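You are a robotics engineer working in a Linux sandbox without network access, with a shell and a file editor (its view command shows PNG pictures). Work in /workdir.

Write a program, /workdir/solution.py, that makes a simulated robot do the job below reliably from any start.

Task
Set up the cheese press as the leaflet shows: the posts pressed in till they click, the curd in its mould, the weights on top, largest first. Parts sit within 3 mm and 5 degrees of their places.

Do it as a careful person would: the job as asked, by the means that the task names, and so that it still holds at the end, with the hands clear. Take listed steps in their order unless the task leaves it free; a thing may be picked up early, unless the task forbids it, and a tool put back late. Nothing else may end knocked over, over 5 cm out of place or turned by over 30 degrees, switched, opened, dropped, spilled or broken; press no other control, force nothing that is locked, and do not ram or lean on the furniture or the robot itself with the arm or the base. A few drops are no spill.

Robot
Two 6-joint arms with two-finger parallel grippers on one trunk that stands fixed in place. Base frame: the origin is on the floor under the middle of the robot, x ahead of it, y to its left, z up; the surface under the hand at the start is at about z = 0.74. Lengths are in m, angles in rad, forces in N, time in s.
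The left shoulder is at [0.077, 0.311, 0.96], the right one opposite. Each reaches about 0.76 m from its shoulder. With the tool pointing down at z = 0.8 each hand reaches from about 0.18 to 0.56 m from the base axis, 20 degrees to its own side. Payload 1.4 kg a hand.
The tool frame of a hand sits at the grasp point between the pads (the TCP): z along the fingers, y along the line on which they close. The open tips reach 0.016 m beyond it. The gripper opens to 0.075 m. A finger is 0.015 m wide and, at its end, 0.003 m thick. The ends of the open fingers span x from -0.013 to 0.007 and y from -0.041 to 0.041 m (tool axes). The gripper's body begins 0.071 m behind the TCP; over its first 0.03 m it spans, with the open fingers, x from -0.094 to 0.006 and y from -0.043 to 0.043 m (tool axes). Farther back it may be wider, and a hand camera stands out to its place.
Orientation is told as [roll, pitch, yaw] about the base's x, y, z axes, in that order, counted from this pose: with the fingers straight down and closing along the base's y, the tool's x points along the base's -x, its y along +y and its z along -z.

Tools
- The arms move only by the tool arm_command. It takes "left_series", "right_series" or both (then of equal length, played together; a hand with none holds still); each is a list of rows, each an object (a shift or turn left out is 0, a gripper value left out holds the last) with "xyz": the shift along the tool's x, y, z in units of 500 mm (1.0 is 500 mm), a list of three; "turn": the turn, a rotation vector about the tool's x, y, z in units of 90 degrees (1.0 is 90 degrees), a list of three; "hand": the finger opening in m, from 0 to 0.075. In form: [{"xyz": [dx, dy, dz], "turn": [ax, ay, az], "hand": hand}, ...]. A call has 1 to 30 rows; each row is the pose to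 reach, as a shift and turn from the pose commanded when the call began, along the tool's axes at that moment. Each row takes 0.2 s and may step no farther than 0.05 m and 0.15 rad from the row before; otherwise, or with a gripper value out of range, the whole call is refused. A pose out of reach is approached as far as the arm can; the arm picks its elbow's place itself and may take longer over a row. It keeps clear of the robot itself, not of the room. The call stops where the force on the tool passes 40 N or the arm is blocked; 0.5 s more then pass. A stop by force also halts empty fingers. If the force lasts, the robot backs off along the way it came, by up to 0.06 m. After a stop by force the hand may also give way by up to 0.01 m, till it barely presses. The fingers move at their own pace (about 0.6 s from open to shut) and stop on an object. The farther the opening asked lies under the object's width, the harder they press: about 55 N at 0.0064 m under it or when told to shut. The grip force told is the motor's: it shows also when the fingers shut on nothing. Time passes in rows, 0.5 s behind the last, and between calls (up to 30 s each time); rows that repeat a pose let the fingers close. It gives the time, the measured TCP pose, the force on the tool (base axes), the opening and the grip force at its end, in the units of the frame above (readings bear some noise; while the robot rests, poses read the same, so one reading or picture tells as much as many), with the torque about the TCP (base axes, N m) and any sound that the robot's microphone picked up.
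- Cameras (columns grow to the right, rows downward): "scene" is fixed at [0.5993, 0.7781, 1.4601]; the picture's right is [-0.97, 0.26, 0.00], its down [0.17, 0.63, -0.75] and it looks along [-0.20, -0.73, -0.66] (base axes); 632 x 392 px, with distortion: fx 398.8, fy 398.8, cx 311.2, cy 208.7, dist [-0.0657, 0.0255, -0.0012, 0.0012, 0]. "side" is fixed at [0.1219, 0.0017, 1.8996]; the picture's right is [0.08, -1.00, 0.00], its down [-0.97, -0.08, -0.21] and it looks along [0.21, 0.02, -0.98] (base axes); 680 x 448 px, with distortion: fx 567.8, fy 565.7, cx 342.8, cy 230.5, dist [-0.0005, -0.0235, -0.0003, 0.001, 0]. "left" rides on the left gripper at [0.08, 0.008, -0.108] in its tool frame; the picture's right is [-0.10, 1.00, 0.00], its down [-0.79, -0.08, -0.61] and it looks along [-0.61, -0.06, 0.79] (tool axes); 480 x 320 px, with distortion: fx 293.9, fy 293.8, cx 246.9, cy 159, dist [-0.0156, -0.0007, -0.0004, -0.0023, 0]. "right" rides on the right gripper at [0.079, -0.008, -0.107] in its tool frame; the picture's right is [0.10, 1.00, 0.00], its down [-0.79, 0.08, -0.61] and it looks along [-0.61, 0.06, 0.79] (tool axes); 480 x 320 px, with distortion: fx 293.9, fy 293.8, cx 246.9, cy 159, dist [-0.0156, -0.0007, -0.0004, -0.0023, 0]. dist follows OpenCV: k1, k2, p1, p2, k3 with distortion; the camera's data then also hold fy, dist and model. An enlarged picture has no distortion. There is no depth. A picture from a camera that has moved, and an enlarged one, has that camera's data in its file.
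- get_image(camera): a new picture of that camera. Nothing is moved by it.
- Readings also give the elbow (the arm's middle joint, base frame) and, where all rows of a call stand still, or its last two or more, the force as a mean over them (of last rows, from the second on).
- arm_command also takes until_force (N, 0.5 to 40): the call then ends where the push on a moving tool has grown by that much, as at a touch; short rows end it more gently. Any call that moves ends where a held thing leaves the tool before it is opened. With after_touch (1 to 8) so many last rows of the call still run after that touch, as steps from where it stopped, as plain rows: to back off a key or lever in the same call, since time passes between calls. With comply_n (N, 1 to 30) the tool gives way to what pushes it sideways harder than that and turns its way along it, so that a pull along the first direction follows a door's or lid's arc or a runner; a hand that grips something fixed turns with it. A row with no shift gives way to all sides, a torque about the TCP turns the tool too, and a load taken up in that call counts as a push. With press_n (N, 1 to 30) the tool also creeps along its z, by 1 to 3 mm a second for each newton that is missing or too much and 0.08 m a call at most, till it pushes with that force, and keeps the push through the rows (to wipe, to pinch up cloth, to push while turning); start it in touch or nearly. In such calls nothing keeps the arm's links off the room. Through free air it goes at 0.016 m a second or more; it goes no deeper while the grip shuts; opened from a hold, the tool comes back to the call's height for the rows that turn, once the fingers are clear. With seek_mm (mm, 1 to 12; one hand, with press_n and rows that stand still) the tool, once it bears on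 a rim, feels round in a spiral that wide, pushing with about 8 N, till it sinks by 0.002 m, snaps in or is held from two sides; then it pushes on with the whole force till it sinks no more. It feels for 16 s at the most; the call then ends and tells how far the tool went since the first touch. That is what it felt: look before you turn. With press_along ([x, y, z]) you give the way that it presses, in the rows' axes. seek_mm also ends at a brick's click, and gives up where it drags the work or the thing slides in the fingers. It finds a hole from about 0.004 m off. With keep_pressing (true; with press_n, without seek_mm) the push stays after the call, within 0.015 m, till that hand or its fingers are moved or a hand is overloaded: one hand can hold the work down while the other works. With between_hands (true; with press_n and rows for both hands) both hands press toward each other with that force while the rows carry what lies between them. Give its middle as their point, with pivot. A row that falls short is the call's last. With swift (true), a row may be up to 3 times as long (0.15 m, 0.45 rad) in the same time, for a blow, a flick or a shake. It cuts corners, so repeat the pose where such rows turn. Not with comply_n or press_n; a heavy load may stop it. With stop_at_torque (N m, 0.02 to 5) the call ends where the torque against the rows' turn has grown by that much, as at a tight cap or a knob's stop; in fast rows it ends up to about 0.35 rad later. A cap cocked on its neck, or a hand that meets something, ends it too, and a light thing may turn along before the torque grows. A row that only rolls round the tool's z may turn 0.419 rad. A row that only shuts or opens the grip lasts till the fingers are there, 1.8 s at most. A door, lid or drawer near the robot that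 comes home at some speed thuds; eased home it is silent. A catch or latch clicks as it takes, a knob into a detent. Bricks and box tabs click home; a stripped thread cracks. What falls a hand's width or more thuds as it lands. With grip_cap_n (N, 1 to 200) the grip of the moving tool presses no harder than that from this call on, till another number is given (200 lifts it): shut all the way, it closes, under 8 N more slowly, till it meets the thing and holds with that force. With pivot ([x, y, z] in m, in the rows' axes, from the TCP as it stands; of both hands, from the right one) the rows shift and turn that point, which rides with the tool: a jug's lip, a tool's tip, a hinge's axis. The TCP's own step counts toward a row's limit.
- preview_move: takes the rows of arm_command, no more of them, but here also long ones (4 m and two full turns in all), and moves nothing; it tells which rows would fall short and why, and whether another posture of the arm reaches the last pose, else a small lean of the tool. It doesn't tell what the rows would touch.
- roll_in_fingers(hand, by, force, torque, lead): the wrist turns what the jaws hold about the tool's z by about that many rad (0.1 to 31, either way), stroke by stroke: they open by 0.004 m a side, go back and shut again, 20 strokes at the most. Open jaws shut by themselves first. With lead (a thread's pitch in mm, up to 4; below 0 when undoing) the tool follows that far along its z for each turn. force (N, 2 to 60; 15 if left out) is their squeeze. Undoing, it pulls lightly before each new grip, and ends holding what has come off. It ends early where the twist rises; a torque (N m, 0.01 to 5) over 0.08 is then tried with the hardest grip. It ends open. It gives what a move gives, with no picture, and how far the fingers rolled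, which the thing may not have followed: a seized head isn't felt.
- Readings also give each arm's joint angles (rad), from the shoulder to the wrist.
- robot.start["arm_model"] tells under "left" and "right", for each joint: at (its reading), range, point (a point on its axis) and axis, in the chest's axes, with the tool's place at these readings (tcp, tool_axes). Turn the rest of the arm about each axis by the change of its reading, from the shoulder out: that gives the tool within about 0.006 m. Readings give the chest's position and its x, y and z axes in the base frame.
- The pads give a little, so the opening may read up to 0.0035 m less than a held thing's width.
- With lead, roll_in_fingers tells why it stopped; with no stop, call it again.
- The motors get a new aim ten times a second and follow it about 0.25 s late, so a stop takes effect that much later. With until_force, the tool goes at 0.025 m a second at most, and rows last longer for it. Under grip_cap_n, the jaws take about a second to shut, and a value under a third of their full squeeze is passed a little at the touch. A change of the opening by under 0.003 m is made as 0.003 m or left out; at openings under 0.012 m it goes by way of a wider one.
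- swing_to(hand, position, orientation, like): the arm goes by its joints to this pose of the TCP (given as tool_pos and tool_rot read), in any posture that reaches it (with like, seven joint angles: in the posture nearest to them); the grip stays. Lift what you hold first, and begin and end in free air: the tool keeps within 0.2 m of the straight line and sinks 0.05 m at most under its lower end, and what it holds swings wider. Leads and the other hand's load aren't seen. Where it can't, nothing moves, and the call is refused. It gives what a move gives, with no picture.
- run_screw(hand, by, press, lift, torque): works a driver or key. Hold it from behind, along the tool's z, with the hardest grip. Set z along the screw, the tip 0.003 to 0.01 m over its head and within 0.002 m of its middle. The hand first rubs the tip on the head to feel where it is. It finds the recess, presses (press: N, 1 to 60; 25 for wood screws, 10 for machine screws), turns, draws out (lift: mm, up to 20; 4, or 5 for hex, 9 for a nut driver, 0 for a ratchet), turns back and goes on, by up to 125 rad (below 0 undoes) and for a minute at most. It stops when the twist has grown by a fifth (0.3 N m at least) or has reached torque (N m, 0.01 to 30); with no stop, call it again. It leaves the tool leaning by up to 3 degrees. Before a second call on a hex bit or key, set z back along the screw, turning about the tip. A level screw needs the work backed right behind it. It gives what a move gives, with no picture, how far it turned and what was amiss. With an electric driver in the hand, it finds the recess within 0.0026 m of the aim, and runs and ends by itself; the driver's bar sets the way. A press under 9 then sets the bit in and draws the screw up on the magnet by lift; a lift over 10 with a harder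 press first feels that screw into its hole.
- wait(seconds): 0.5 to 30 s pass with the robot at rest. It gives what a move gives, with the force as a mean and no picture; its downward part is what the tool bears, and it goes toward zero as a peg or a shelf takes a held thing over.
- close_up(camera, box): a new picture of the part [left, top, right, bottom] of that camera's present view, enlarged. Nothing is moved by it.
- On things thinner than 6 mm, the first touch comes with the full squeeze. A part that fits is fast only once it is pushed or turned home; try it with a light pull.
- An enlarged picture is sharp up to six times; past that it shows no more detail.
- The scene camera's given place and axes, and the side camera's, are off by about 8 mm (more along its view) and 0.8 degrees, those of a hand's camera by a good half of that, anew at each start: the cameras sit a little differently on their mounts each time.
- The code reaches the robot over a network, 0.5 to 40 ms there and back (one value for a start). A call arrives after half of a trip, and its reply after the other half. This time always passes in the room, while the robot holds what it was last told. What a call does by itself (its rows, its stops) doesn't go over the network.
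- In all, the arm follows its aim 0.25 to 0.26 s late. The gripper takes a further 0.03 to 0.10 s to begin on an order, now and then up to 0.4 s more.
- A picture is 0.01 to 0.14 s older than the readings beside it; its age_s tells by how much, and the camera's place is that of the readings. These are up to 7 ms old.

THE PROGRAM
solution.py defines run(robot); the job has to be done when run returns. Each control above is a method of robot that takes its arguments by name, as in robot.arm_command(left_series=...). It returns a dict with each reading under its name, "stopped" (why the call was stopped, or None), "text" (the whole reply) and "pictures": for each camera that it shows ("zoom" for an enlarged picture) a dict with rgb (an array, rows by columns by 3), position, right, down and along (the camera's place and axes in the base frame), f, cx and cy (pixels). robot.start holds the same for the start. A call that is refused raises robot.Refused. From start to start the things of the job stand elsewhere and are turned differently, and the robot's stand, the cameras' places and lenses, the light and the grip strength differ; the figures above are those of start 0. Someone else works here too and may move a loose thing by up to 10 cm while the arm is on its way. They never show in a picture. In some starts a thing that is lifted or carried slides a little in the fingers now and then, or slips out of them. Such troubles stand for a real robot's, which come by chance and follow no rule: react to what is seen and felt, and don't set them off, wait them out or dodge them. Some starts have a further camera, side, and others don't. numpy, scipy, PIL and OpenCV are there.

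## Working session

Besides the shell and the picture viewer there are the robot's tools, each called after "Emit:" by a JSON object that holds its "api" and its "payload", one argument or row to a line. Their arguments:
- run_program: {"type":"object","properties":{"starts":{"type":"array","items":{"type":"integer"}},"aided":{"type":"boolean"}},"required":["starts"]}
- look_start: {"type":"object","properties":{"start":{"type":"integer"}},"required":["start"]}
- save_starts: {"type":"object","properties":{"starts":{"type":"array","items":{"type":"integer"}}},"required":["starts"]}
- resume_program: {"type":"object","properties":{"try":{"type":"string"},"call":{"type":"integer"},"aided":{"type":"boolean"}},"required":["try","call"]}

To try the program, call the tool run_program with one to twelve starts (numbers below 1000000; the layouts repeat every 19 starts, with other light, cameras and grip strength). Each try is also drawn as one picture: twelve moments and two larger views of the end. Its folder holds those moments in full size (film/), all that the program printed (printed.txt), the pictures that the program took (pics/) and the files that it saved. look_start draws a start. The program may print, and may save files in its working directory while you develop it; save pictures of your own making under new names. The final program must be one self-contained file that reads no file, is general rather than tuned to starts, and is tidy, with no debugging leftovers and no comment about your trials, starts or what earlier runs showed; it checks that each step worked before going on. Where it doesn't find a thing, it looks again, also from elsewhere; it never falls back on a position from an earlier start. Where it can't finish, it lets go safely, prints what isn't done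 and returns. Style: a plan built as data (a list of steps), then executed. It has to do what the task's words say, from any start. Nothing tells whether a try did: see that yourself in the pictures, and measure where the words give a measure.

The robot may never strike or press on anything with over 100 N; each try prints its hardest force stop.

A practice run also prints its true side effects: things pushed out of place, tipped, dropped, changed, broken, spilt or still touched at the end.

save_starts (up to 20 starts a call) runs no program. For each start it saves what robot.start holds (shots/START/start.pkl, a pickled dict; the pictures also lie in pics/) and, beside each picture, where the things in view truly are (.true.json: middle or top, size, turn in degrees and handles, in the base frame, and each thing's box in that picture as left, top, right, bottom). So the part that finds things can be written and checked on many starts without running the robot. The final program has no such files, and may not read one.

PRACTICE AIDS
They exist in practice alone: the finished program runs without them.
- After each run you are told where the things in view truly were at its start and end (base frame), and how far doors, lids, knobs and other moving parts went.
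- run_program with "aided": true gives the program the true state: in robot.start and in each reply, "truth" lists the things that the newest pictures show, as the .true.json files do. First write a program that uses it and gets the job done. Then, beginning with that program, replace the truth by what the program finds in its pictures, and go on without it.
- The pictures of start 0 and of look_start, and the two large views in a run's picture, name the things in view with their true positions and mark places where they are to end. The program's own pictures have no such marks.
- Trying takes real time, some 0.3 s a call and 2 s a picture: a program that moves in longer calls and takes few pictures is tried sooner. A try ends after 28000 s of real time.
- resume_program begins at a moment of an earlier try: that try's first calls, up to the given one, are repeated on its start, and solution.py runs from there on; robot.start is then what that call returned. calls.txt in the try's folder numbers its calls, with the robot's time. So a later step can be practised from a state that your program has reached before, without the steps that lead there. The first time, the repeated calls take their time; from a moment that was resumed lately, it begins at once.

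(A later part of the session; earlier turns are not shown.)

```bash
cd /workdir && cat src/e_vision.py src/f_arm.py
```

```text
# ---------------------------------------------------------------- fitting outlines to pictures

class View:
    """An undistorted picture with the pose of its camera, and the hand that carries the camera."""

    def __init__(self, picture):
        self.rgb = picture['rgb']
        self.focal, self.centre = picture['f'], np.array([picture['cx'], picture['cy']])
        axes = Rotation.from_matrix(np.c_[picture['right'], picture['down'], picture['along']]).as_matrix()
        self.pose = pose(picture['position'], axes)
        self.tones = cv2.GaussianBlur(np.sqrt(self.rgb.astype(np.float32) + 8) * 16, (0, 0), 0.8)
        self.joints = self.hand = self.mount = None

    @property
    def place(self):
        return self.pose[:3, 3]

    def project(self, points):
        local = apply(inv(self.pose), points)
        return local[..., :2] / np.maximum(local[..., 2:], 1e-3) * self.focal + self.centre

    def scale(self, point):
        """Pixels to a metre at a point."""
        return self.focal / max((point - self.place) @ self.pose[:3, 2], 0.03)

    def on_level(self, pixels, height):
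        rays = np.c_[(pixels - self.centre) / self.focal, np.ones(len(pixels))] @ self.pose[:3, :3].T
        return self.place + rays * (height - self.place[2]) / np.minimum(rays[:, 2:], -0.05)

    def sample(self, image, pixels):
        pixels = pixels.astype(np.float32)
        return cv2.remap(image, pixels[..., 0], pixels[..., 1], cv2.INTER_LINEAR, borderMode=cv2.BORDER_REPLICATE)

    def sees(self, points, others=()):
        pixels = self.project(points)
        seen = ((pixels > 4) & (pixels < np.array(self.rgb.shape[1::-1]) - 5)).all(1)
        blocks = [(thing, 0.7 * MM) for thing in others]
        if self.hand:
            blocks.append((Thing(self.hand, self.pose @ inv(self.mount)), 1.5 * MM))
        return seen & unhidden(points, self.place, blocks, seen)


def unhidden(points, eye, blocks, asked):
    """Which of the points asked for are behind none of the blocks: things, each grown by a margin."""
    free = asked.copy()
    way = points - eye
    for thing, margin in blocks:
        towards = thing.middle - eye
        nearest = way * np.clip(way @ towards / (way * way).sum(1), 0, 1)[:, None]
        close = np.flatnonzero(free & (norm(nearest - towards) < thing.shape.size + margin))
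        if len(close):
            back = inv(thing.pose)
            free[close] = ~thing.shape.hides(apply(back, points[close]), apply(back, eye), margin)
    return free


def outline(thing, view, others=()):
    """Points on a thing's visible edges (in its own frame), their pixels, and the edges' normals in the picture."""
    eye = apply(inv(thing.pose), view.place)
    points, tangents = thing.shape.edges(eye, 6 / view.scale(thing.middle))
    shown = view.sees(apply(thing.pose, points), [other for other in others if other is not thing])
    shown[shown] = ~thing.shape.hides(points[shown], eye, -0.1 * MM)
    points, tangents = points[shown], tangents[shown]
    pixels = view.project(apply(thing.pose, points))
    along = view.project(apply(thing.pose, points + 0.1 * MM * tangents)) - pixels
    return points, pixels, along[:, ::-1] * [-1, 1] / (norm(along)[:, None] + 1e-12)


def crossings(view, pixels, normals, reach):
    """Along each normal, the offsets and strengths of the picture's edges that run across it."""
    offsets = np.arange(-reach - 2, reach + 3)
    across = pixels[:, None] + offsets[:, None] * normals[:, None]
    left, middle, right = (view.sample(view.tones, across + side * normals[:, None, ::-1] * [1, -1])
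                           for side in (-1.5, 0, 1.5))
    mean = (left + middle + right) / 3
    slope = norm(mean[:, 2:] - mean[:, :-2]) / 2
    before, at, after = slope[:, :-2], slope[:, 1:-1], slope[:, 2:]
    strength = at - norm(left - right)[:, 2:-2] / 3
    peak = (at >= before) & (at > after) & (strength > 0.8)
    exact = offsets[2:-2] + peak * 0.5 * (before - after) / np.minimum(before - 2 * at + after, -1e-6)
    return exact, strength * peak


@dataclass
class Freedom:
    """Things and views that may move together, by about sigma along and round the axes of a frame."""
    members: list
    frame: np.ndarray
    sigma: np.ndarray


@dataclass
class Match:
    found: dict              # for each thing and view, the edge points that were found and that were looked for
    information: np.ndarray  # the inverse covariance of the freedoms

    def count(self, thing, views=None):
        counts = [count for (t, view), count in self.found.items() if t is thing and (not views or view in views)]
        return np.sum(counts + [(0, 0)], axis=0)

    def quality(self, thing, views=None):
        found, sought = self.count(thing, views)
        return found / (sought + 5)

    def worst(self, thing):
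        """The quality in the view that bears a thing out least."""
        return min([(found + 4) / (sought + 5) for (t, _), (found, sought) in self.found.items() if t is thing] or [0])


def fit(things, views, freedoms, others=(), reach=5 * MM):
    """Move the members of the freedoms till the things' outlines lie on the edges in the views."""
    others = set(things) | set(others)
    weights = np.concatenate([freedom.sigma for freedom in freedoms]) ** -2.0
    moved = np.zeros(len(weights))
    widths = [reach]
    while widths[-1] > 0.35 * MM:
        widths.append(widths[-1] / 1.6)
    for width in widths:
        traces = []
        for thing, view in itertools.product(things, views):
            points, pixels, normals = outline(thing, view, others)
            if len(points):
                blur = max(1.2, width * view.scale(thing.middle))
                traces.append((thing, view, points, pixels, normals, blur,
                               *crossings(view, pixels, normals, int(2 * blur + 2))))
        for _ in range(3):
            information, pull, found = np.diag(weights), -weights * moved, {}
            for thing, view, points, pixels, normals, blur, offsets, strengths in traces:
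                world = apply(thing.pose, points)
                local = apply(inv(view.pose), world)
                misses = offsets - ((view.project(world) - pixels) * normals).sum(1)[:, None]
                best = (strengths / (strengths + 6) * np.exp(-0.5 * (misses / blur) ** 2)).argmax(1)
                miss, strength = (values[np.arange(len(best)), best] for values in (misses, strengths))
                trust = strength / (strength + 4) * np.clip(1 - (miss / 2 / blur) ** 2, 0, 1) ** 2 / blur ** 2
                shift = np.c_[normals, -(normals * local[:, :2]).sum(1) / local[:, 2]] * view.focal / local[:, 2:]
                shift = shift @ view.pose[:3, :3].T
                slopes = np.zeros((len(points), len(freedoms), 6))
                for i, freedom in enumerate(freedoms):
                    sign = (thing in freedom.members) - (view in freedom.members)
                    if sign:
                        axes, origin = freedom.frame[:3, :3], freedom.frame[:3, 3]
                        slopes[:, i] = sign * np.c_[shift @ axes, np.cross(world - origin, shift) @ axes]
                slopes = slopes.reshape(len(points), -1)
                information += slopes.T @ (slopes * trust[:, None])
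                pull += slopes.T @ (trust * miss)
                found[thing, view] = ((np.abs(miss) < 1.1 * blur) & (strength > 1.2)).sum(), len(points)
            change = np.linalg.solve(information, pull)
            moved += change
            for freedom, step in zip(freedoms, change.reshape(-1, 6)):
                motion = freedom.frame @ pose(step[:3], turn(step[3:])) @ inv(freedom.frame)
                freedom.frame = motion @ freedom.frame
                for member in freedom.members:
                    member.pose = motion @ member.pose
    return Match(found, information)


def loose(thing, shift, angle):
    """The freedom of one thing about its middle, along the room's axes."""
    return Freedom([thing], pose(thing.middle), spread(shift, angle))


def slide(thing, view, others=(), reach=15 * MM):
    """The shift across a view, within reach, that lays a thing's outline best on the picture's edges."""
    points, pixels, normals = outline(thing, view, others)
    if len(points) < 10:
        return np.zeros(3)
    scale = view.scale(thing.middle)
    step = max(1.5, reach * scale / 14)
    steps = np.arange(-reach * scale // step, reach * scale // step + 1) * step
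    shifts = np.stack(np.meshgrid(steps, steps), -1).reshape(-1, 2)
    smooth = cv2.GaussianBlur(view.tones, (0, 0), 0.6 * step)
    gx, gy = (view.sample(cv2.Sobel(smooth, -1, *order, scale=step / 16), pixels[:, None] + shifts)
              for order in ((1, 0), (0, 1)))
    nx, ny = normals.T[..., None, None]
    strength = np.maximum(norm(gx * nx + gy * ny) - 2 * norm(gx * ny - gy * nx), 0)
    score = (strength / (strength + 3)).mean(0) * (1 - 0.1 * (norm(shifts) / (reach * scale)) ** 2)
    return view.pose[:3, :2] @ shifts[score.argmax()] / scale


def along_axis(thing, views, others, offsets):
    """Of some shifts along a thing's own axis, the one that lays its outline best on the pictures' edges."""
    others = [other for other in others if other is not thing]

    def support(offset):
        moved, total = Thing(thing.shape, thing.pose @ pose(Z * offset)), 0
        for view in views:
            points, pixels, normals = outline(moved, view, others)
            if len(points):
                strengths = crossings(view, pixels, normals, round(max(1.5, MM * view.scale(moved.middle))))[1].max(1)
                total += (strengths / (strengths + 3) - 0.35).sum()
        return total

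    return max(offsets, key=support)


def refit(thing, views, others, frame, sigma, swings):
    """Follow a thing that may have slid along its axis or swung about a frame's y axis; give the fit's quality."""
    others = [other for other in others if other is not thing]
    best = -1, None
    for angle in swings:
        trial = Thing(thing.shape, frame @ pose(axes=about(Y, angle)) @ inv(frame) @ thing.pose)
        match = fit([trial], views, [Freedom([trial], frame, sigma)], others, 4 * MM)
        slid = along_axis(trial, views, others, np.arange(-39, 7, 1.5) * MM)
        if abs(slid) > 2 * MM:
            moved = Thing(thing.shape, trial.pose @ pose(Z * slid))
            again = fit([moved], views, [Freedom([moved], frame, sigma)], others, 3 * MM)
            if again.count(moved) @ [1, -0.5] > match.count(trial) @ [1, -0.5]:
                trial, match = moved, again
        best = max(best, (match.quality(trial), trial.pose), key=by_score)
        if match.worst(trial) > 0.72:
            break
    quality, thing.pose = best
    return quality


# ---------------------------------------------------------------- an arm

PICTURE = np.array([480, 320])
OPEN = 0.075


class Arm:
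    """Poses that go in and out of an arm are true ones: its readings and commands pass through its calibration."""

    def __init__(self, robot, side):
        self.robot, self.side = robot, side
        self.outward = 1 if side == 'left' else -1
        self.axis = np.array(robot.start['chest position']) + [0.06, 0.3 * self.outward, 0]
        self.errors = np.zeros(7)   # of the joints, see sagged
        self.stand = np.eye(4)      # from where the arm is said to stand to where it does
        self.drift = np.eye(4)      # what pictures near the press have added to the calibration
        self.lead = np.zeros(6)     # how far the joints' commands run ahead to make up for friction and load
        self.held = None            # the thing in the fingers
        self.grip = None            # its pose in the tool frame
        self.sounds = ''
        self.take(robot.start)
        self.aim = self.reading
        self.lens = View(robot.start['pictures'][side])
        self.told_mount = self.mount = inv(self.reading) @ self.lens.pose

    def take(self, reply):
        self.reply = reply
        swivel, shoulder, _, elbow, wrist, yaw, roll = reply[f'{self.side}_joint angles']
        mirror = self.outward
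        self.joints = np.array([-mirror * swivel, shoulder, elbow, wrist, mirror * (yaw - np.pi / 2), mirror * roll])
        self.reading = forward(self.axis, self.joints)[0]
        self.opening = reply[f'{self.side}_gripper_width']
        self.sounds += str(reply.get('heard') or '')
        if self.held:
            self.held.pose = self.tool @ self.grip

    @property
    def tool(self):
        return self.tool_at(self.joints)

    @property
    def hand(self):
        return Thing(hand_shape(round(self.opening / MM)), self.tool)

    def tool_at(self, joints):
        return self.drift @ self.stand @ forward(self.axis, sagged(joints, self.errors))[0]

    def joints_for(self, T):
        return sagged(backward(self.axis, inv(self.drift @ self.stand) @ T), -self.errors)

    def leeway(self, T):
        """How far the joint nearest to a limit is from it; below zero where the pose is out of reach."""
        joints = self.joints_for(T)
        return np.minimum(joints - JOINT_RANGE[:, 0], JOINT_RANGE[:, 1] - joints).min(-1)

    def bearing(self, place):
        return np.arctan2(place[..., 1] - self.axis[1], place[..., 0] - self.axis[0])

    def station(self, radius, bearing, roll, tilt, height=0.98):
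        """A pose about the shoulder. Bearing and roll are in degrees toward the arm's own side."""
        bearing, roll = self.outward * bearing * DEG, self.outward * roll * DEG
        place = self.axis * [1, 1, 0] + [radius * np.cos(bearing), radius * np.sin(bearing), height]
        return pose(place, pointing(bearing + roll, tilt * DEG))

    def viewpoint(self, target, distance, heading, tilt):
        """The tool's pose that has the target in the part of the picture that is free of the fingers."""
        ray = self.mount[:3, :3] @ [0, -0.21, 0.978]
        axes = pointing(heading, tilt)
        back = self.mount[:3, 3] + np.multiply.outer(distance, ray)
        return pose(target - (axes @ back[..., None])[..., 0], axes)

    def play(self, rows, **options):
        """Send rows; it is a trouble if they are stopped or fall short."""
        self.take(self.robot.arm_command(**{f'{self.side}_series': rows}, **options))
        stopped = self.reply['stopped']
        if not stopped and not any('out of reach' in key for key in self.reply):
            return
        self.aim, self.lead = self.reading, np.zeros(6)
        if not stopped:
            raise NoWay(f'the {self.side} arm fell short')
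        if 'left the tool' in stopped:
            self.lose()
        raise Stopped(f'the {self.side} arm was stopped')

    def lose(self):
        """Give up what was held as fallen straight down."""
        if self.held:
            self.held.pose[2, 3], self.held = BOARD, None
        raise Trouble(f'it slipped out of the {self.side} hand')

    def follow(self, aims):
        for begin in range(0, len(aims), 30):
            steps = inv(self.aim) @ aims[begin:begin + 30]
            turns = Rotation.from_matrix(steps[:, :3, :3]).as_rotvec()
            self.play([{'xyz': (step[:3, 3] / 0.5).tolist(), 'turn': (turned / (np.pi / 2)).tolist()}
                       for step, turned in zip(steps, turns)])
            self.aim = self.aim @ steps[-1]

    def move(self, *goals, pace=1.0, rows=2):
        """Go through the goals: straight where the tool hardly turns, else by the joints."""
        aims = [self.aim]
        for goal in goals:
            start, end = aims[-1], forward(self.axis, np.clip(self.joints_for(goal) + self.lead, *JOINT_RANGE.T))[0]
            probe = self.between(start, end, np.linspace(0, 1, 13))
            hops = np.array([gap(b, a) for a, b in zip(probe, probe[1:])])
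            swept = np.abs(np.diff(backward(self.axis, probe), axis=0)).max()
            length = 12 * max(norm(hops[:, :3]).max() / 0.04, norm(hops[:, 3:]).max() / 0.12, swept / 0.14) / pace
            for count in itertools.count(rows):
                speeds = np.minimum(0.3 * np.minimum(np.arange(1, count + 1), np.arange(count, 0, -1)), 1)
                if speeds.sum() >= length:
                    break
            aims.extend(self.between(start, end, np.cumsum(speeds) / speeds.sum()))
        self.follow(np.array(aims[1:]))

    def between(self, start, end, shares):
        change = gap(end, start)
        if norm(change[3:]) < 0.15 and norm(change[:2]) < 0.06:
            steps = np.outer(shares, change)
            return pose(start[:3, 3] + steps[:, :3], turn(steps[:, 3:]) @ start[:3, :3])
        start, end = backward(self.axis, start), backward(self.axis, end)
        return forward(self.axis, start + np.outer(shares, end - start))[0]

    def miss(self, goal):
        """The shift and turn that the foot of what is held, or else the tool, lacks of its goal."""
        point = pose(self.grip[:3, 3] if self.held else 0 * Z)
        return gap(goal @ point, self.tool @ point)

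    def correct(self, goal, miss, spared):
        """Lead the joints so as to make up for most of a miss. A small turn is spared and left to friction."""
        point = pose(self.grip[:3, 3] if self.held else 0 * Z)
        change = 0.8 * np.r_[miss[:3], miss[3:] * max(0, 1 - spared / (norm(miss[3:]) + 1e-9))]
        self.lead = self.lead + self.joints_for(nudged(goal @ point, change) @ inv(point)) - self.joints_for(goal)

    def settle(self, goal, sideways, upward, tries, askew=1.3 * DEG):
        """Go to a goal and correct till the readings are within the tolerances; give the miss that is left."""
        if self.leeway(goal) < -0.01:
            raise NoWay(f'the {self.side} arm does not reach')
        lags = []
        while True:
            self.move(goal, pace=0.5, rows=3)
            miss = self.miss(goal)
            lags.append(gap(self.aim, self.reading)[:3])
            if norm(lags[-1] - lags[0]) > 12 * MM:
                self.lead = np.zeros(6)
                raise Stopped(f'the {self.side} hand is held back')
            if len(lags) == tries or (norm(miss[:2]) < sideways and abs(miss[2]) < upward and norm(miss[3:]) < askew):
                return miss
            self.correct(goal, miss, askew / 3)

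    def descend(self, goals):
        """Go down through goals that lie a few millimetres apart; tell whether the hand kept up with them."""
        lead, lags = self.lead, []
        for goal in goals:
            self.move(goal, pace=0.5, rows=3)
            miss = self.miss(goal)
            lags.append(-miss[2])
            if lags[-1] > min(lags[-2:]) + 3.5 * MM or lags[-1] > lags[0] + 7 * MM:
                self.lead = lead
                return False
            self.correct(goal, miss * [1, 1, 0, 1, 1, 1], 0.5 * DEG)
        return True

    def push(self, force):
        """Press straight down with about this force, and ease off. Each soft joint is led by what it will give."""
        joints = backward(self.axis, self.aim)
        give = force * jacobian(self.axis, self.joints).T @ np.r_[-Z, 0 * Z] / STIFFNESS
        rising = np.linspace(0, 1, 3 + min(int(np.abs(give).sum() / 0.06), 7))[1:]
        shares = np.r_[rising, 1, 1, 1, rising[::-1], 0]
        self.follow(forward(self.axis, np.clip(joints + np.outer(shares, give), *JOINT_RANGE.T))[0])

    def set_fingers(self, opening, **options):
        self.play([{'hand': float(np.clip(opening, 0, OPEN))}] + [{}] * 3, **options)

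    def look(self, points=None):
        """A picture from the hand's camera: all of its view, or enlarged to hold the points."""
        middle, size = PICTURE / 2, 1.0
        if points is not None:
            self.lens.pose = self.tool @ self.mount
            pixels = np.clip(self.lens.project(points), 0, PICTURE)
            size = np.clip(((np.ptp(pixels, axis=0) + 24) / PICTURE).max(), 0.25, 1)
            middle = np.clip((pixels.min(0) + pixels.max(0)) / 2, size * PICTURE / 2, PICTURE - size * PICTURE / 2)
        frame = np.r_[middle - size * PICTURE / 2, middle + size * PICTURE / 2].round().astype(int)
        view = View(self.robot.close_up(camera=self.side, box=frame.tolist())['pictures']['zoom'])
        view.joints, view.hand = self.joints, self.hand.shape
        return self.locate(view)

    def locate(self, view):
        view.pose, view.mount = self.tool_at(view.joints) @ self.mount, self.mount
        return view
```

```bash
cd /workdir && cat src/g_find.py src/h_calibrate.py
```

```text
# ---------------------------------------------------------------- finding things

def peaks(image, apart, count, least):
    """The pixels (column, row) of an image's highest local maxima."""
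    rows, columns = np.nonzero((image >= cv2.dilate(image, np.ones((apart, apart)))) & (image > least))
    return np.c_[columns, rows][np.argsort(-image[rows, columns])[:count]]


def holes_in_wood(view):
    """The pixels of small dark spots in light wood."""
    tones = cv2.GaussianBlur(view.tones, (0, 0), 1.2)
    width = int(view.focal / 26) * 2 + 1
    around = cv2.morphologyEx(tones, cv2.MORPH_CLOSE, cv2.getStructuringElement(cv2.MORPH_ELLIPSE, (width, width)))
    wooden = around[..., 0] > 1.05 * around[..., 2]
    depth = cv2.GaussianBlur(1 - tones[..., 1] / around[..., 1], (0, 0), width / 10)
    return peaks(depth * wooden, width, 25, 0.1).astype(float)


def hole_patterns(view, height, level):
    """Rough poses of a slab of this height whose top, at this level, would have three or four of its holes on spots."""
    spots = view.on_level(holes_in_wood(view), level)[:, :2] @ [1, 1j]
    holes = np.array(HOLES) @ [1, 1j] * MM
    found = {}
    for first, second in itertools.permutations(spots, 2):
        stretch = (second - first) / (holes[1] - holes[0])
        if not 0.8 < abs(stretch) < 1.25:
            continue
        misses = np.abs(first + (holes - holes[0])[:, None] * stretch - spots)
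        hit = misses.min(1) < 0.03
        if hit.sum() >= 3:
            chosen = misses.argmin(1)[hit]
            spin, middle = np.polyfit(holes[hit], spots[chosen], 1)
            T = pose([middle.real, middle.imag, level - height], about(Z, np.angle(spin)))
            found[frozenset(chosen)] = np.minimum(misses.min(1), 0.02).sum(), T
    return [T for _, T in sorted(found.values(), key=by_score)]


CELL = 2.5 * MM
GRID = np.stack(np.meshgrid(np.arange(0.14, 0.78, CELL), np.arange(-0.68, 0.72, CELL)), -1)


def on_grid(level):
    return np.dstack([GRID, np.full(GRID.shape[:2], level)])


def shifted(image, shift):
    """An image of the grid whose cells show what lies this far from them."""
    matrix = np.c_[np.eye(2), -np.asarray(shift) / CELL]
    return cv2.warpAffine(image, matrix, image.shape[1::-1])


def in_sight(view, level, others):
    """Which cells of the grid a view sees at a level, judged on a coarser grid."""
    coarse = on_grid(level)[::4, ::4]
    seen = view.sees(coarse.reshape(-1, 3), others).reshape(coarse.shape[:2])
    return cv2.resize(seen.astype(np.float32), GRID.shape[1::-1], interpolation=cv2.INTER_NEAREST)


def likeness(tones, shape):
    """How much each of these tones is the colour of a shape, from 0 to 1."""
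    colour, tolerance = np.array(COLOURS[shape], np.float32)
    red, green, blue = np.moveaxis(tones, -1, 0)
    features = np.stack([green, np.log(red / green), np.log(blue / green)], -1)
    return 1 / (1 + (((features - colour) / tolerance) ** 2).sum(-1) / 2) ** 2


def colour_match(thing, views, others):
    """The likeness of the pixels that a thing covers."""
    points = apply(thing.pose, thing.shape.skin * [0.6, 0.6, 0.7] + Z * 0.15 * thing.shape.height)
    if thing.shape is FOLLOWER:
        points = apply(thing.pose, circle(0.017, 0.005, 24)[0])
    others = [other for other in others if other is not thing]
    tones = [view.sample(view.tones, view.project(points)[None])[0][view.sees(points, others)] for view in views]
    tones = np.concatenate(tones)
    return np.median(likeness(tones, thing.shape)) if len(tones) else 0


def round_spots(shape, views, others, level):
    """Places where the views show a patch of a shape's colour at this level, ringed by edges at about its radius."""
    radius, total, weight = shape.radius, 0, 0.3
    disc = cv2.getStructuringElement(cv2.MORPH_ELLIPSE, (int(0.7 * radius / CELL) * 2 + 1,) * 2)
    play = cv2.getStructuringElement(cv2.MORPH_ELLIPSE, (5, 5))
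    for view in views:
        seen = in_sight(view, level, others)
        tones = view.sample(view.tones, view.project(on_grid(level)))
        gx, gy = (cv2.Sobel(tones, -1, *order, scale=1 / 8) for order in ((1, 0), (0, 1)))
        ring = 0
        for x, y, _ in circle(1, 0, 16)[0][:8]:
            edge = np.maximum(norm(gx * x + gy * y) - norm(gx * y - gy * x), 0)
            edge = cv2.dilate(edge / (edge + 4), play) * seen
            ring = ring + (shifted(edge, (radius * x, radius * y)) + shifted(edge, (-radius * x, -radius * y))) / 16
        patch = cv2.filter2D(likeness(tones, shape) * seen, -1, disc / disc.sum())
        share = cv2.blur(seen, (int(2 * radius / CELL),) * 2) ** 2 / (1 + (norm(GRID - view.place[:2]) / 0.3) ** 4)
        total, weight = total + share * patch * ring ** 2, weight + share
    score = cv2.GaussianBlur(total / weight, (0, 0), 1.2)
    return [GRID[row, column] for column, row in peaks(score, int(radius / CELL) * 2 + 1, 5, 0.01)]


def best_views(views, thing, others, count=4):
    """The views that show most of a thing."""
    shown = [len(outline(thing, view, others)[0]) for view in views]
    return [views[i] for i in np.argsort(shown)[::-1][:count] if shown[i] >= 20]


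def fit_from(starts, shape, views, others, shift, angle, reach):
    """Fit a shape from each of some poses; give the best quality and its thing. Standing upright counts for more."""
    best = 0, None
    for start in starts:
        thing, copies = Thing(shape, start), [copy.copy(view) for view in views]
        play = [Freedom([view], view.pose, spread(1, 0.15)) for view in copies[1:]]
        match = fit([thing], copies, [loose(thing, shift, angle)] + play, others, reach)
        best = max(best, (match.quality(thing) - 0.04 * (lean(thing.pose) > 5 * DEG), thing), key=by_score)
        if best[0] > 0.88:
            break
    return best


def leanings(T, shape, angle, count=6):
    """A pose set upright, and then leant by an angle to all sides, about the shape's middle."""
    middle = apply(T, shape.middle)
    return [pose(middle, turn(way * angle)) @ pose(-shape.middle) for way in [0 * Z, *circle(1, 0, count)[0]]]


def find_round(shapes, views, others):
    """Round parts of one colour that stand or lean somewhere on the table."""
    level, candidates = BOARD - 0.003, []
    for shape in shapes:
        for spot in round_spots(shape, views, others, level + (0.007 if shape is FOLLOWER else shape.height)):
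            guess = Thing(shape, pose([*spot, level]))
            chosen = best_views(views, guess, others)
            if not chosen or overlaps(guess, others):
                continue
            quality, thing = fit_from(leanings(guess.pose, shape, 15 * DEG), shape, chosen, others, (6, 6, 4), 7, 5 * MM)
            if quality > 0.55 and abs(thing.middle[2] - guess.middle[2]) < 0.014:
                candidates.append((quality * colour_match(thing, chosen, others) ** 0.25, thing))
                if candidates[-1][0] > 0.8 and len(shapes) == 1:
                    break
    found = {}
    for score, thing in sorted(candidates, key=by_score, reverse=True):
        if score > 0.4 and thing.shape not in found and not overlaps(thing, found.values()):
            found[thing.shape] = thing
    return found


def overlaps(thing, others):
    return any(other.shape.distance(apply(inv(other.pose), thing.middle)) < 0.5 * min(thing.shape.radius, 0.02)
               for other in others if other is not PLATFORM)


def rod_support(views, others, level, way):
    """For each cell of the grid: how well the views show the two sides of a post whose middle is there."""
    middles, total, weight = on_grid(level), 0, 0.5
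    for view in views:
        smooth = cv2.GaussianBlur(view.tones, (0, 0), 1.0)
        gx, gy = (cv2.Sobel(smooth, -1, *order, scale=1 / 8) for order in ((1, 0), (0, 1)))
        across = np.cross(middles - view.place, way)
        across *= POST.radius / norm(across)[..., None]
        along = view.project(middles + 0.01 * way) - view.project(middles)
        tx, ty = np.moveaxis(along / (norm(along)[..., None] + 1e-9), -1, 0)[..., None].astype(np.float32)
        for distance in np.linspace(-0.045, 0.045, 5):
            centres = middles + distance * way
            seen = shifted(in_sight(view, centres[0, 0, 2], others), distance * way[:2])
            for side in (-1, 1):
                pixels = view.project(centres + side * across)
                x, y = view.sample(gx, pixels), view.sample(gy, pixels)
                edge = np.maximum(norm(x * ty - y * tx) - 3 * norm(x * tx + y * ty), 0)
                total, weight = total + seen * edge / (edge + 3) / 10, weight + seen / 10
    return cv2.GaussianBlur((total / weight).astype(np.float32), (0, 0), 0.8)


def find_rack(views, others):
    """The rack and its four posts."""
    support = rod_support(views, others, BOARD + 0.08, Z)
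    holes = np.c_[RACK_HOLES, np.zeros(4)] * MM
    headings = np.arange(-14, 15) * DEG
    scores = np.array([sum(shifted(support, (about(Z, heading) @ hole)[:2]) for hole in holes) for heading in headings])
    for column, row in peaks(scores.max(0), 11, 4, 0.3):
        rack = Thing(RACK, pose([*GRID[row, column], BOARD], about(Z, headings[scores[:, row, column].argmax()])))
        posts = [Thing(POST, rack.pose @ pose(hole)) for hole in holes]
        chosen = [copy.copy(view) for view in best_views(views, posts[1], others, 5)]
        freedoms = [Freedom([rack] + posts, rack.pose, spread((5, 5, 3), (0.5, 0.5, 2)))]
        freedoms += [Freedom([view], view.pose, spread(1, 0.15)) for view in chosen]
        match = fit(posts, chosen, freedoms, others + [rack], 3 * MM)
        if min(match.quality(post) for post in posts) > 0.5:
            return [rack] + posts
    return None


def find_post(holes, views, others):
    """A post that stands in one of some holes."""
    best = 0.65, None
    for hole in holes:
        guess = Thing(POST, hole)
        chosen = best_views(views, guess, others)
        if chosen and not overlaps(guess, others):
            best = max(best, fit_from([hole], POST, chosen, others, (3, 3, 0.5), 0.1, 3 * MM), key=by_score)
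    return best[1]


def find_plate(views, others):
    slab = PLATE.members[0][0]
    best = 0.6, None
    for view in views:
        for T in hole_patterns(view, slab.height, BOARD + slab.height)[:3]:
            chosen = best_views(views, Thing(PLATE, T), others)
            if chosen and not any(norm(other.place[:2] - T[:2, 3]) < 0.08 for other in others if other.shape is BASE):
                best = max(best, fit_from([T], PLATE, chosen, others, 6, 7, 6 * MM), key=by_score)
        if best[0] > 0.85:
            break
    return best[1]


# ---------------------------------------------------------------- calibration

# How far off an arm's joints, its camera's mount and its stand are likely to be.
ARM_DOUBT = np.r_[np.array([0.3, 0.7, 0.8, 2.5, 2.5, 2.5, 0.3]) * DEG, spread(3.5, 0.35),
                  spread((10, 5, 3), (0.6, 0.9, 0.4))]


@dataclass
class Sighting:
    """Where a camera was seen to be: in the base's frame, or in the tool's frame if there are no joint angles."""
    arm: Arm
    joints: np.ndarray
    camera: np.ndarray
    whitening: np.ndarray


def whitening(information, slop):
    return np.linalg.cholesky(inv(4 * inv(information) + np.diag(slop ** 2))).T


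def sight_base(arm, view, expected):
    """Measure a camera's pose against the base, which is looked for as expected and then by its holes."""
    guesses = hole_patterns(view, BASE.height, TABLE + BASE.height)[:5]
    if expected is not None:
        guesses = [expected] + [T if T[:3, 0] @ expected[:3, 0] > 0 else T @ pose(axes=about(Z, np.pi)) for T in guesses]
    for guess, reach in itertools.product(guesses, (6 * MM, 14 * MM)):
        base = Thing(BASE, guess)
        base.pose = pose(slide(base, view, reach=2 * reach)) @ base.pose
        fit([base], [view], [loose(base, 15, 3)], [PLATFORM], reach)
        match = fit([base], [view], [Freedom([view], view.pose, spread(30, 5))], [PLATFORM], 1.5 * MM)
        camera = inv(base.pose) @ view.pose
        arm.locate(view)
        if match.quality(base) > 0.72 and match.count(base)[0] > 70:
            return Sighting(arm, view.joints, camera, whitening(match.information, spread(0.6, 0.08)))
    return None


def sight_fingers(arm, views):
    """Measure a camera's pose against its own open fingers, in a blend of views that blurs all else."""
    view = copy.copy(views[0])
    view.tones, view.pose, view.hand = np.mean([view.tones for view in views], axis=0), arm.mount, None
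    fingers = Thing(OPEN_FINGERS, np.eye(4))
    view.pose = pose(-slide(fingers, view, reach=8 * MM)) @ view.pose
    match = fit([fingers], [view], [Freedom([view], view.pose, spread(10, 0.5))], reach=2 * MM)
    if match.quality(fingers) < 0.6:
        return None
    return Sighting(arm, None, view.pose, whitening(match.information, spread(0.3, 0.05)))


def calibrate(arms, sightings):
    """Set the arms' joint errors and camera mounts so that they agree with the sightings; give the base's pose."""
    def adopt(values):
        for arm, own in zip(arms, values[3:].reshape(len(arms), -1)):
            arm.errors, arm.mount = own[:7], nudged(arm.told_mount, own[7:13])
            arm.stand = nudged(pose(arm.axis), own[13:]) @ pose(-arm.axis)
        return pose([*values[:2], TABLE], about(Z, values[2]))

    def misses(values):
        base, cameras = adopt(values), []
        for arm in arms:
            joints = np.reshape([s.joints for s in sightings if s.arm is arm and s.joints is not None], (-1, 6))
            tools = iter(inv(base) @ arm.tool_at(joints) if len(joints) else ())
            cameras += [(s, arm.mount if s.joints is None else next(tools) @ arm.mount) for s in sightings if s.arm is arm]
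        offs = np.array([inv(s.camera) @ camera for s, camera in cameras])
        offs = np.c_[offs[:, :3, 3], Rotation.from_matrix(offs[:, :3, :3]).as_rotvec()]
        seen = np.array([s.whitening @ off for (s, _), off in zip(cameras, offs)])
        return np.r_[(seen / (1 + (norm(seen)[:, None] / 6) ** 2) ** 0.25).ravel(), values[3:] / doubts[3:]]

    some = sightings[0]
    base = some.arm.tool_at(some.joints) @ some.arm.mount @ inv(some.camera)
    doubts = np.r_[0.01, 0.01, 0.03, np.tile(ARM_DOUBT, len(arms))]
    start = np.concatenate([[*base[:2, 3], np.arctan2(base[1, 0], base[0, 0])]]
                           + [np.r_[arm.errors, gap(arm.mount, arm.told_mount),
                                    gap(arm.stand @ pose(arm.axis), pose(arm.axis))] for arm in arms])
    return adopt(least_squares(misses, start, x_scale=doubts, ftol=1e-4, max_nfev=30).x)
```

```bash
cd /workdir && cat src/i_plan.py
```

```text
# ---------------------------------------------------------------- room to move

FLOOR = Thing(box((-200, 1200), (-1000, 1000), (700, BOARD / MM)), np.eye(4))
MAST = (-0.075, 0)
FAR = 0.06
LEVERS = np.array([1, 1, 1, 0.12, 0.12, 0.12])  # from a shift and a turn to the way that the hand sweeps


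def clearance(centres, radii, obstacles):
    """For each set of balls: how near it comes to the obstacles, up to FAR."""
    gaps = np.full(centres.shape[:-1], FAR)
    radii = np.broadcast_to(radii, gaps.shape)
    for thing in obstacles:
        close = norm(centres - thing.middle) - radii < thing.shape.size + FAR
        if close.any():
            distances = thing.shape.distance(apply(inv(thing.pose), centres[close]))
            gaps[close] = np.minimum(gaps[close], distances - radii[close])
    return gaps.min(-1)


def limbs(arm, tools):
    """Coarse balls round the upper arm, the forearm, the wrist and the hand: their centres and radii."""
    chain = forward(arm.axis, arm.joints_for(tools))[1]
    shares = np.linspace(0, 1, 6)[:, None]
    links = [chain[..., [i], :] * (1 - shares) + chain[..., [i + 1], :] * shares for i in (0, 1)]
    hand = np.array([(-44, 0, -166, 45), (-44, 0, -100, 65), (-25, 0, -35, 55), (80, 0, -114, 30)]) * MM
    return np.concatenate(links + [apply(tools, hand[:, :3])], -2), np.r_[[0.055] * 6, [0.045] * 6, hand[:, 3]]


def elbow_room(arm, tools, other=None, other_tool=None):
    """For each pose: how near the hand comes to its own upper arm, and the arm to the mast and the other arm."""
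    centres, radii = limbs(arm, tools)
    parts = apply(tools, np.array([(86, 0, -114), (0, 0, 0), (-20, 0, -86)]) * MM)
    room = (norm(parts[..., None, :] - centres[..., None, :6, :]) - 0.075).min((-1, -2))
    room = np.minimum(room, (norm(centres[..., :2] - MAST) - radii - 0.05).min(-1))
    if other:
        theirs, their_radii = limbs(other, other.tool if other_tool is None else other_tool)
        between = norm(centres[..., None, :] - theirs) - radii[:, None] - their_radii
        room = np.minimum(room, between.min((-1, -2)) - 0.012)
    return room


def hand_room(tools, opening, obstacles, touched=()):
    """For each pose: the room round the hand. The fingertips may come close to the things that are touched."""
    balls = hand_balls(round(opening / MM))
    centres, closer = apply(tools, balls[:, :3]), np.interp(balls[:, 2], (-0.075, -0.03), (0, 9 * MM))
    return np.minimum(clearance(centres, balls[:, 3], obstacles), clearance(centres, balls[:, 3] - closer, touched))


def load_room(arm, tools, obstacles):
    """For each pose: the room round an arm's hand as it is now, and round what it holds."""
    obstacles = [thing for thing in obstacles if thing is not arm.held]
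    room = hand_room(tools, arm.opening, obstacles)
    if arm.held:
        room = np.minimum(room, clearance(apply(tools @ arm.grip, arm.held.shape.skin), 0, obstacles))
    return room


def above(arm, T, level):
    """A pose raised to a level, and drawn toward the shoulder as far as the arm needs."""
    inward = np.r_[arm.axis[:2] - T[:2, 3], 0] / norm(arm.axis[:2] - T[:2, 3])
    tools = pose(np.outer(np.arange(0, 0.15, 0.01), inward)) @ raised(T, max(level - T[2, 3], 0))
    return tools[(arm.leeway(tools) > 0.03).argmax()]


def path_to(arm, goal, obstacles, other, wanted=0.03):
    """The poses to go through so that the arm and what it holds come to a goal with room to spare, if any."""
    def room(tools):
        free = np.minimum(load_room(arm, tools, obstacles), elbow_room(arm, tools, other) + 0.01)
        return np.where(arm.leeway(tools) > -0.01, free, -1)

    def shortfall(route):
        stops = [start] + route
        tools = np.vstack([arm.between(a, b, np.linspace(0, 1, 3 + int(norm(gap(a, b) * LEVERS) / 0.02)))
                           for a, b in zip(stops, stops[1:])])
        needed = np.min([own + 0.15 * norm(tools[:, :3, 3] - T[:3, 3]) for T, own in zip((start, goal), ends)], axis=0)
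        return (np.minimum(needed - 2 * MM, wanted) - room(tools)).max()

    def routes():
        yield [goal]
        levels = np.arange(min(start[2, 3], goal[2, 3]) + 0.03, 1.12, 0.03)
        for level in levels:
            yield [above(arm, T, level) for T in (start, goal) if T[2, 3] < level] + [goal]
        for level, share, radius in itertools.product(levels[::2], (0.5, 0.25, 0.75), (0.3, 0.22, 0.38)):
            bearing = arm.bearing(start[:3, 3]) * (1 - share) + arm.bearing(goal[:3, 3]) * share
            via = arm.station(radius, arm.outward * bearing / DEG, 0, 15, level)
            yield [above(arm, start, level), via, above(arm, goal, level), goal]

    start = arm.tool
    ends = room(np.array([start, goal]))
    best = np.inf, None
    for route in routes():
        best = min(best, (shortfall(route), route), key=by_score)
        if best[0] <= 0:
            break
    return best[1] if best[0] < 0.6 * wanted else None


def vantages(arm, target, distance, heading, tilt, obstacles, other, other_tool=None):
    """Free poses from which a camera has a target in view, those nearest to the one asked for first."""
    farther, turned, tilted = (grid.ravel() for grid in np.meshgrid(
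        np.arange(-0.06, 0.15, 0.02), np.arange(-90, 91, 15) * DEG, np.arange(-30, 36, 5) * DEG))
    tools = arm.viewpoint(target, distance + farther, heading + turned, tilt + tilted)
    tools = tools[np.argsort(np.hypot(farther / 0.03, np.hypot(turned / (25 * DEG), tilted / (10 * DEG))))]
    tools = tools[arm.leeway(tools) > 0.06][:400]
    if len(tools):
        tools = tools[(hand_room(tools, OPEN, obstacles) > 0.035) & (elbow_room(arm, tools) > 0.025)
                      & (elbow_room(arm, tools, other, other_tool) > 0.025)]
    return tools


# ---------------------------------------------------------------- grasps

@dataclass
class Hold:
    """How a part is taken, in millimetres: the point at a depth along the tool's z lies at one of the heights
    on the part and at one of the offsets from its axis."""
    width: float
    opening: float
    force: float
    depth: float
    heights: tuple
    offsets: tuple = (0,)

    @property
    def release(self):
        return min(self.width + 12, 75)

    def tools(self, tilts):
        """The tool's poses in the part's frame."""
        choices = list(itertools.product(tilts, self.heights, self.offsets))
        axes = pointing(0.0, np.array([tilt for tilt, _, _ in choices]))
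        anchors = np.array([(0, offset, height) for _, height, offset in choices])
        return pose((anchors - self.depth * axes[..., 2]) * MM, axes)


HOLDS = {DISH: Hold(2.5, 17, 30, 10, (17,), (-46.2, 46.2)), MOULD: Hold(59, 75, 14, 2, (44,)),
         CURD: Hold(50, 68, 1.5, 9, (29,)), FOLLOWER: Hold(16, 32, 25, 9, (20,)), PUSHER: Hold(40, 58, 25, 7, (24,)),
         POST: Hold(14, 32, 200, 0, (80, 95, 110)), PLATE: Hold(14, 36, 200, 0, (60, 75)),
         LARGE: Hold(58, 75, 200, 6, (18,)), MIDDLE: Hold(50, 70, 200, 6, (18,)), SMALL: Hold(42, 62, 200, 6, (18,))}
SPINS = pose(axes=about(Z, np.arange(48) * np.pi / 24))


def rate(arm, frame, tools, rises, opening, obstacles, touched):
    """How good it is, up to 1, to hold a part at a frame by each of the tool's poses under each spin,
    and to move up from there by each of the rises."""
    poses = np.array([raised(frame, rise) @ SPINS @ tools[:, None] for rise in rises])
    obstacles = [thing for thing in obstacles if thing not in touched]
    scores = np.minimum(arm.leeway(poses).min(0) / 0.2, 1)
    for level in poses:
        kept = scores > 0
        if kept.any():
            room = np.minimum(hand_room(level[kept], opening, obstacles, touched), elbow_room(arm, level[kept]))
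            scores[kept] = np.minimum(scores[kept], room / 0.012)
    return scores - 0.04 * np.abs(arm.joints_for(poses[0])[..., 4:]).sum(-1)


@dataclass
class Site:
    """Where a part is to be let go, from how high it comes down there, and what it is set on or in."""
    pose: np.ndarray
    rise: float
    hosts: list
    aligned: bool = False  # it fits only as the pose is turned, or half a turn from that

    def rate(self, arm, part, tools, obstacles):
        """The scores of the tool's poses under each spin."""
        others = [thing for thing in obstacles if thing is not part]
        touched = [thing for thing in self.hosts if thing is not part] + [Thing(part.shape, self.pose)]
        return rate(arm, self.pose, tools, (0, self.rise), HOLDS[part.shape].release * MM, others, touched)


@dataclass
class Grasp:
    score: float
    arm: Arm
    tool: np.ndarray  # in the part's frame


def plan_grasp(arm, part, site, obstacles):
    """The best way for an arm to take a part and to set it on a site."""
    hold = HOLDS[part.shape]
    tools = hold.tools(np.arange(-50, 71, 5) * DEG)
    taking = rate(arm, part.pose, tools, (0, 0.025, 0.055), hold.opening * MM, obstacles, {FLOOR, part, *site.hosts})
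    setting = site.rate(arm, part, tools, obstacles)
    if site.aligned:
        setting = np.maximum(setting, np.roll(setting, len(SPINS) // 2, axis=1))
    else:
        setting = setting.max(1, keepdims=True)
    awkward = 0.15 * np.abs(np.arcsin(tools[:, 0, 2]) - 12 * DEG) + 3 * np.maximum(tools[:, 2, 3] - 0.08, 0)
    scores = np.minimum(taking, setting) + 0.1 * (taking + setting - 2) - awkward[:, None]
    choice, spin = np.unravel_index(scores.argmax(), scores.shape)
    return Grasp(scores.max(), arm, SPINS[spin] @ tools[choice])


def plan_spin(arm, site, obstacles):
    """The best spin, on a site, of the part that an arm holds. Being in reach counts most."""
    tool = inv(arm.grip)
    scores = site.rate(arm, arm.held, tool[None], obstacles)[0] + 10 * (arm.leeway(site.pose @ SPINS @ tool) > 0.03)
    choices = (0, len(SPINS) // 2) if site.aligned else range(len(SPINS))
    return SPINS[max(choices, key=scores.__getitem__)]
```

```bash
cd /workdir && sed -n 1,290p src/j_job.py
```

```text
# ---------------------------------------------------------------- the plan

@dataclass(frozen=True)
class Put:
    """Bring a part to its seat. Heights and places are in millimetres."""
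    part: str
    guide: str        # the part that centres it
    seat: tuple       # where its foot ends, in the base's frame
    mouth: float      # how high over the seat its foot is when it meets the guide
    drop: float = 0   # how high over the seat it is let go
    slack: float = 3  # how far off its seat it may seem to be, once it is let go

    def __str__(self):
        return f'put {self.part} in its place'


@dataclass(frozen=True)
class Press:
    """Push a part down, ever harder, till it clicks."""
    part: str
    forces: tuple = (14, 20, 26, 32, 37)

    def __str__(self):
        return f'press {self.part} in till it clicks'


def leaflet_steps(holes):
    steps = [Put('the dish', 'the base', (0, 0, 29), mouth=6),
             Put('the mould', 'the dish', (0, 0, 33), mouth=7),
             Put('the curd', 'the mould', (0, 0, 36.5), mouth=53, drop=34, slack=8),
             Put('the follower', 'the mould', (0, 0, 73.5), mouth=16, slack=4),
             Put('the pusher', 'the follower', (0, 0, 82.5), mouth=18, slack=4)]
    for post, hole in zip(POSTS, holes):
        steps += [Put(post, 'the base', (*hole, 16.5), mouth=19), Press(post)]
    return steps + [Put('the plate', 'the base', (0, 0, 114.5), mouth=40),
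                    Put('the large weight', 'the plate', (0, 0, 128.5), mouth=86),
                    Put('the middle weight', 'the plate', (0, 0, 154.8), mouth=60),
                    Put('the small weight', 'the plate', (0, 0, 181.1), mouth=34)]


POSTS = ['post 1', 'post 2', 'post 3', 'post 4']
ROUND_PARTS = [{DISH: 'the dish'}, {MOULD: 'the mould'}, {CURD: 'the curd'}, {FOLLOWER: 'the follower'},
               {PUSHER: 'the pusher'},
               {LARGE: 'the large weight', MIDDLE: 'the middle weight', SMALL: 'the small weight'}]

# Stations from which the table is surveyed: radius, bearing, roll, tilt.
SURVEY = [(0.2, 65, -75, -5), (0.24, 40, -40, -5), (0.33, 35, 0, 3), (0.33, 20, 0, 20), (0.33, -10, 0, 20),
          (0.33, -40, 0, 20), (0.33, -35, 0, 3), (0.33, 0, 0, 3), (0.24, -5, 0, -3), (0.25, -50, -30, -5),
          (0.22, -35, 85, -5), (0.2, 10, 80, -5)]
REST = (0.22, 35, 0, 0)

# Views of the base for the calibration: distance, roll, tilt.
CALIBRATION = [(0.30, -70, 15), (0.38, -40, 35), (0.29, -10, 0), (0.36, 20, 25), (0.29, 75, 5), (0.36, 55, 35),
               (0.42, 0, 40), (0.25, 0, 20)]

PARTS_LAYER = Thing(box((170, 1000), (-800, 800), (700, 790)), np.eye(4))
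POSTS_LAYER = Thing(box((170, 1000), (-800, 800), (700, 890)), np.eye(4))
IN_FINGERS = spread((2, 0.7, 2), (1.5, 2, 1.5))
SWINGS = np.array([0, -5, 5, -10, 10, -17, 17, -25, 25]) * DEG
TRIES = 7  # for a step
DIPS = 6   # of a part into its guide's mouth, in one try


# ---------------------------------------------------------------- knowing the table

class Workplace:
    """The two arms and what they know of the table."""

    def __init__(self, robot):
        self.arms = [Arm(robot, 'left'), Arm(robot, 'right')]
        self.things = {}
        self.fixtures = [FLOOR, PLATFORM]
        self.seated = []    # the parts on the base
        self.middles = {}   # for each arm, the middle of the parts on its side

    @property
    def base(self):
        return self.things['the base']

    @property
    def obstacles(self):
        return self.fixtures + list(self.things.values())

    @property
    def scenery(self):
        return [PLATFORM] + list(self.things.values())

    def other(self, arm):
        return self.arms[arm is self.arms[0]]

    def nearer(self, place):
        return min(self.arms, key=lambda arm: norm(place - arm.axis))

    def note(self, *args):
        pass

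    @contextmanager
    def keeping_high(self):
        """Stay above anything that may stand on the table."""
        self.fixtures.append(POSTS_LAYER)
        try:
            yield
        finally:
            self.fixtures.remove(POSTS_LAYER)

    def go(self, arm, *goals):
        """Go to the first of the goals that there is a free way to."""
        for goal in goals:
            route = path_to(arm, goal, self.obstacles + [PARTS_LAYER], self.other(arm))
            with suppress(NoWay):
                if route:
                    return arm.move(*route)
        raise NoWay(f'the {arm.side} arm finds no free way')

    def rest(self, arm):
        if norm(arm.miss(arm.station(*REST)) * LEVERS) > 0.02:
            self.go(arm, arm.station(*REST))

    def regard(self, arm, target, distance, heading, tilt):
        """Bring a camera to where it sees a target, about as asked; tell whether it could."""
        tools = vantages(arm, target, distance, heading, tilt, self.obstacles + [PARTS_LAYER], self.other(arm))
        with suppress(NoWay):
            self.go(arm, *tools[:20:5])
            return True
        return False

    def survey(self, arm, shift):
        views = []
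        self.rest(self.other(arm))
        for radius, bearing, roll, tilt in SURVEY:
            tool = arm.station(radius, bearing + shift, roll, tilt)
            if arm.leeway(tool) > 0.02 and hand_room(tool[None], OPEN, self.obstacles)[0] > 0.025:
                with suppress(NoWay):
                    self.go(arm, tool)
                    views.append(arm.look())
        self.rest(arm)
        return views

    def learn(self):
        """Survey the table, calibrate the arms on the base, and find the parts."""
        for arm in self.arms:
            arm.move(arm.station(*REST))
        seen, sightings, base = [], [], None

        def sight(arm, view):
            nonlocal base
            seen.append((arm, arm.locate(view)))
            if base is None or len(outline(Thing(BASE, base), view, [PLATFORM])[0]) > 60:
                sighting = sight_base(arm, view, base)
                if sighting:
                    sightings.append(sighting)
                    base = calibrate(self.arms, sightings)

        for shift in (0, 12, -8):
            for arm in self.arms:
                for view in self.survey(arm, shift):
                    sight(arm, view)
            if base is not None:
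                break
        else:
            raise NotFound('the base is not to be found')
        surveyed = list(seen)
        with self.keeping_high():
            for arm in self.arms:
                for distance, roll, tilt in CALIBRATION:
                    target = apply(base, Z * BASE.height)
                    if self.regard(arm, target, distance, arm.bearing(target) + arm.outward * roll * DEG, tilt * DEG):
                        sight(arm, arm.look())
                self.rest(arm)
                sightings += filter(None, [sight_fingers(arm, [view for whose, view in seen if whose is arm])])
        self.things['the base'] = Thing(BASE, calibrate(self.arms, sightings))
        self.take_stock([arm.locate(view) for arm, view in surveyed])
        for name in ('the rack', 'the plate'):
            if name not in self.things:
                self.search(name)
        self.fixtures.append(leaflet_behind(max(self.base.place[0], self.things['the rack'].place[0])))
        self.middles = {arm: np.mean([thing.place for thing in self.things.values()
                                      if self.nearer(thing.place) is arm and thing is not self.base], axis=0)
                        for arm in self.arms}

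    def take_stock(self, views):
        """Look in the views for the parts whose places are not known."""
        def enter(name, thing):
            if thing:
                self.things[name] = thing

        if 'the rack' not in self.things:
            for name, thing in zip(['the rack'] + POSTS, find_rack(views, self.scenery) or ()):
                enter(name, thing)
        if 'the plate' not in self.things:
            enter('the plate', find_plate(views, self.scenery))
        for names in ROUND_PARTS:
            shapes = [shape for shape, name in names.items() if name not in self.things]
            for shape, thing in find_round(shapes, views, self.scenery).items():
                enter(names[shape], thing)
        for name in POSTS:
            if name not in self.things and 'the rack' in self.things:
                holes = [self.things['the rack'].pose @ pose(np.r_[hole, 0] * MM) for hole in RACK_HOLES]
                enter(name, find_post(holes, views, self.scenery))

    def search(self, name):
        """Find a part that is not where it was: first near there, then all over the table."""
        lost = self.things.pop(name, None)
        with self.keeping_high():
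            if lost:
                near, views = np.r_[lost.place[:2], BOARD], []
                for arm in (self.nearer(near), self.other(self.nearer(near))):
                    self.rest(self.other(arm))
                    for roll in (-50, 0, 50):
                        if self.regard(arm, near, 0.36, arm.bearing(near) + roll * DEG, 5 * DEG):
                            views.append(arm.look())
                    self.take_stock(views)
                    self.note('searched', name, views)
                    if name in self.things:
                        return
            for shift in (12, -8):
                self.take_stock([view for arm in self.arms for view in self.survey(arm, shift)])
                if name in self.things:
                    return
        raise NotFound(f'{name} is not to be found')

    def spot(self, part, views, reach):
        """Measure a part anew near where it was; tell whether it is there."""
        others = [thing for thing in self.scenery if thing is not part]
        starts = [pose(slide(part, views[0], others, 2 * reach)) @ part.pose, part.pose]
        shift, angle = 5, 7
        if part.shape in COLOURS:
            starts += leanings(starts[0], part.shape, 15 * DEG)
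        elif part.shape is POST and lean(part.pose) < 30 * DEG:
            starts, shift, angle = [pose([*T[:2, 3], part.place[2]]) for T in starts], (5, 5, 0.5), 0.05
        quality, found = fit_from(starts, part.shape, views, others, shift, angle, reach)
        self.note('spot', quality, part, found, colour_match(found, views, others) if part.shape in COLOURS else 1)
        if quality < 0.6:
            return False
        if part.shape is not PLATE:
            found.pose = pose(found.place, swing(part.pose[:3, 2], found.pose[:3, 2]) @ part.pose[:3, :3])
        part.pose = found.pose
        return True


# ---------------------------------------------------------------- the work

class Worker(Workplace):
    """Carries out the steps."""

    def __init__(self, robot):
        super().__init__(robot)
        self.tries = 0       # how often the present step has gone wrong
        self.origin = None   # where the part in hand was taken from

    @property
    def holder(self):
        return next((arm for arm in self.arms if arm.held), None)

    @property
    def clicked(self):
        return any(word in arm.sounds for arm in self.arms for word in ('snap', 'click'))

    def do(self, step):
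        """Carry out a step, and try again where it goes wrong."""
        action = {Put: self.put, Press: self.press}[type(step)]
        for self.tries in range(TRIES):
            try:
                if self.tries:
                    self.back_off()
                return action(step)
            except NotFound:
                raise
            except Trouble as trouble:
                print(f'{step.part}: {trouble}')
                self.note('trouble', str(trouble))
        raise Trouble(f'{TRIES} tries have failed')

    def back_off(self):
        """Raise the hands that are low, with what they hold, and take them to their rests."""
        for arm in self.arms:
            if not arm.held and arm.opening < OPEN - 0.005:
                arm.set_fingers(arm.opening + 0.012)
            if load_room(arm, arm.tool[None], self.obstacles)[0] < 0.03:
                with suppress(NoWay):
                    arm.move(above(arm, arm.tool, arm.tool[2, 3] + 0.06), pace=0.5)
        for arm in sorted(self.arms, key=lambda arm: bool(arm.held)) * 2:
            with suppress(NoWay):
                self.rest(arm)

    def finish(self):
        """Put back what is held, and take the hands away."""
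        with suppress(Trouble):
            self.back_off()
            if self.holder:
```

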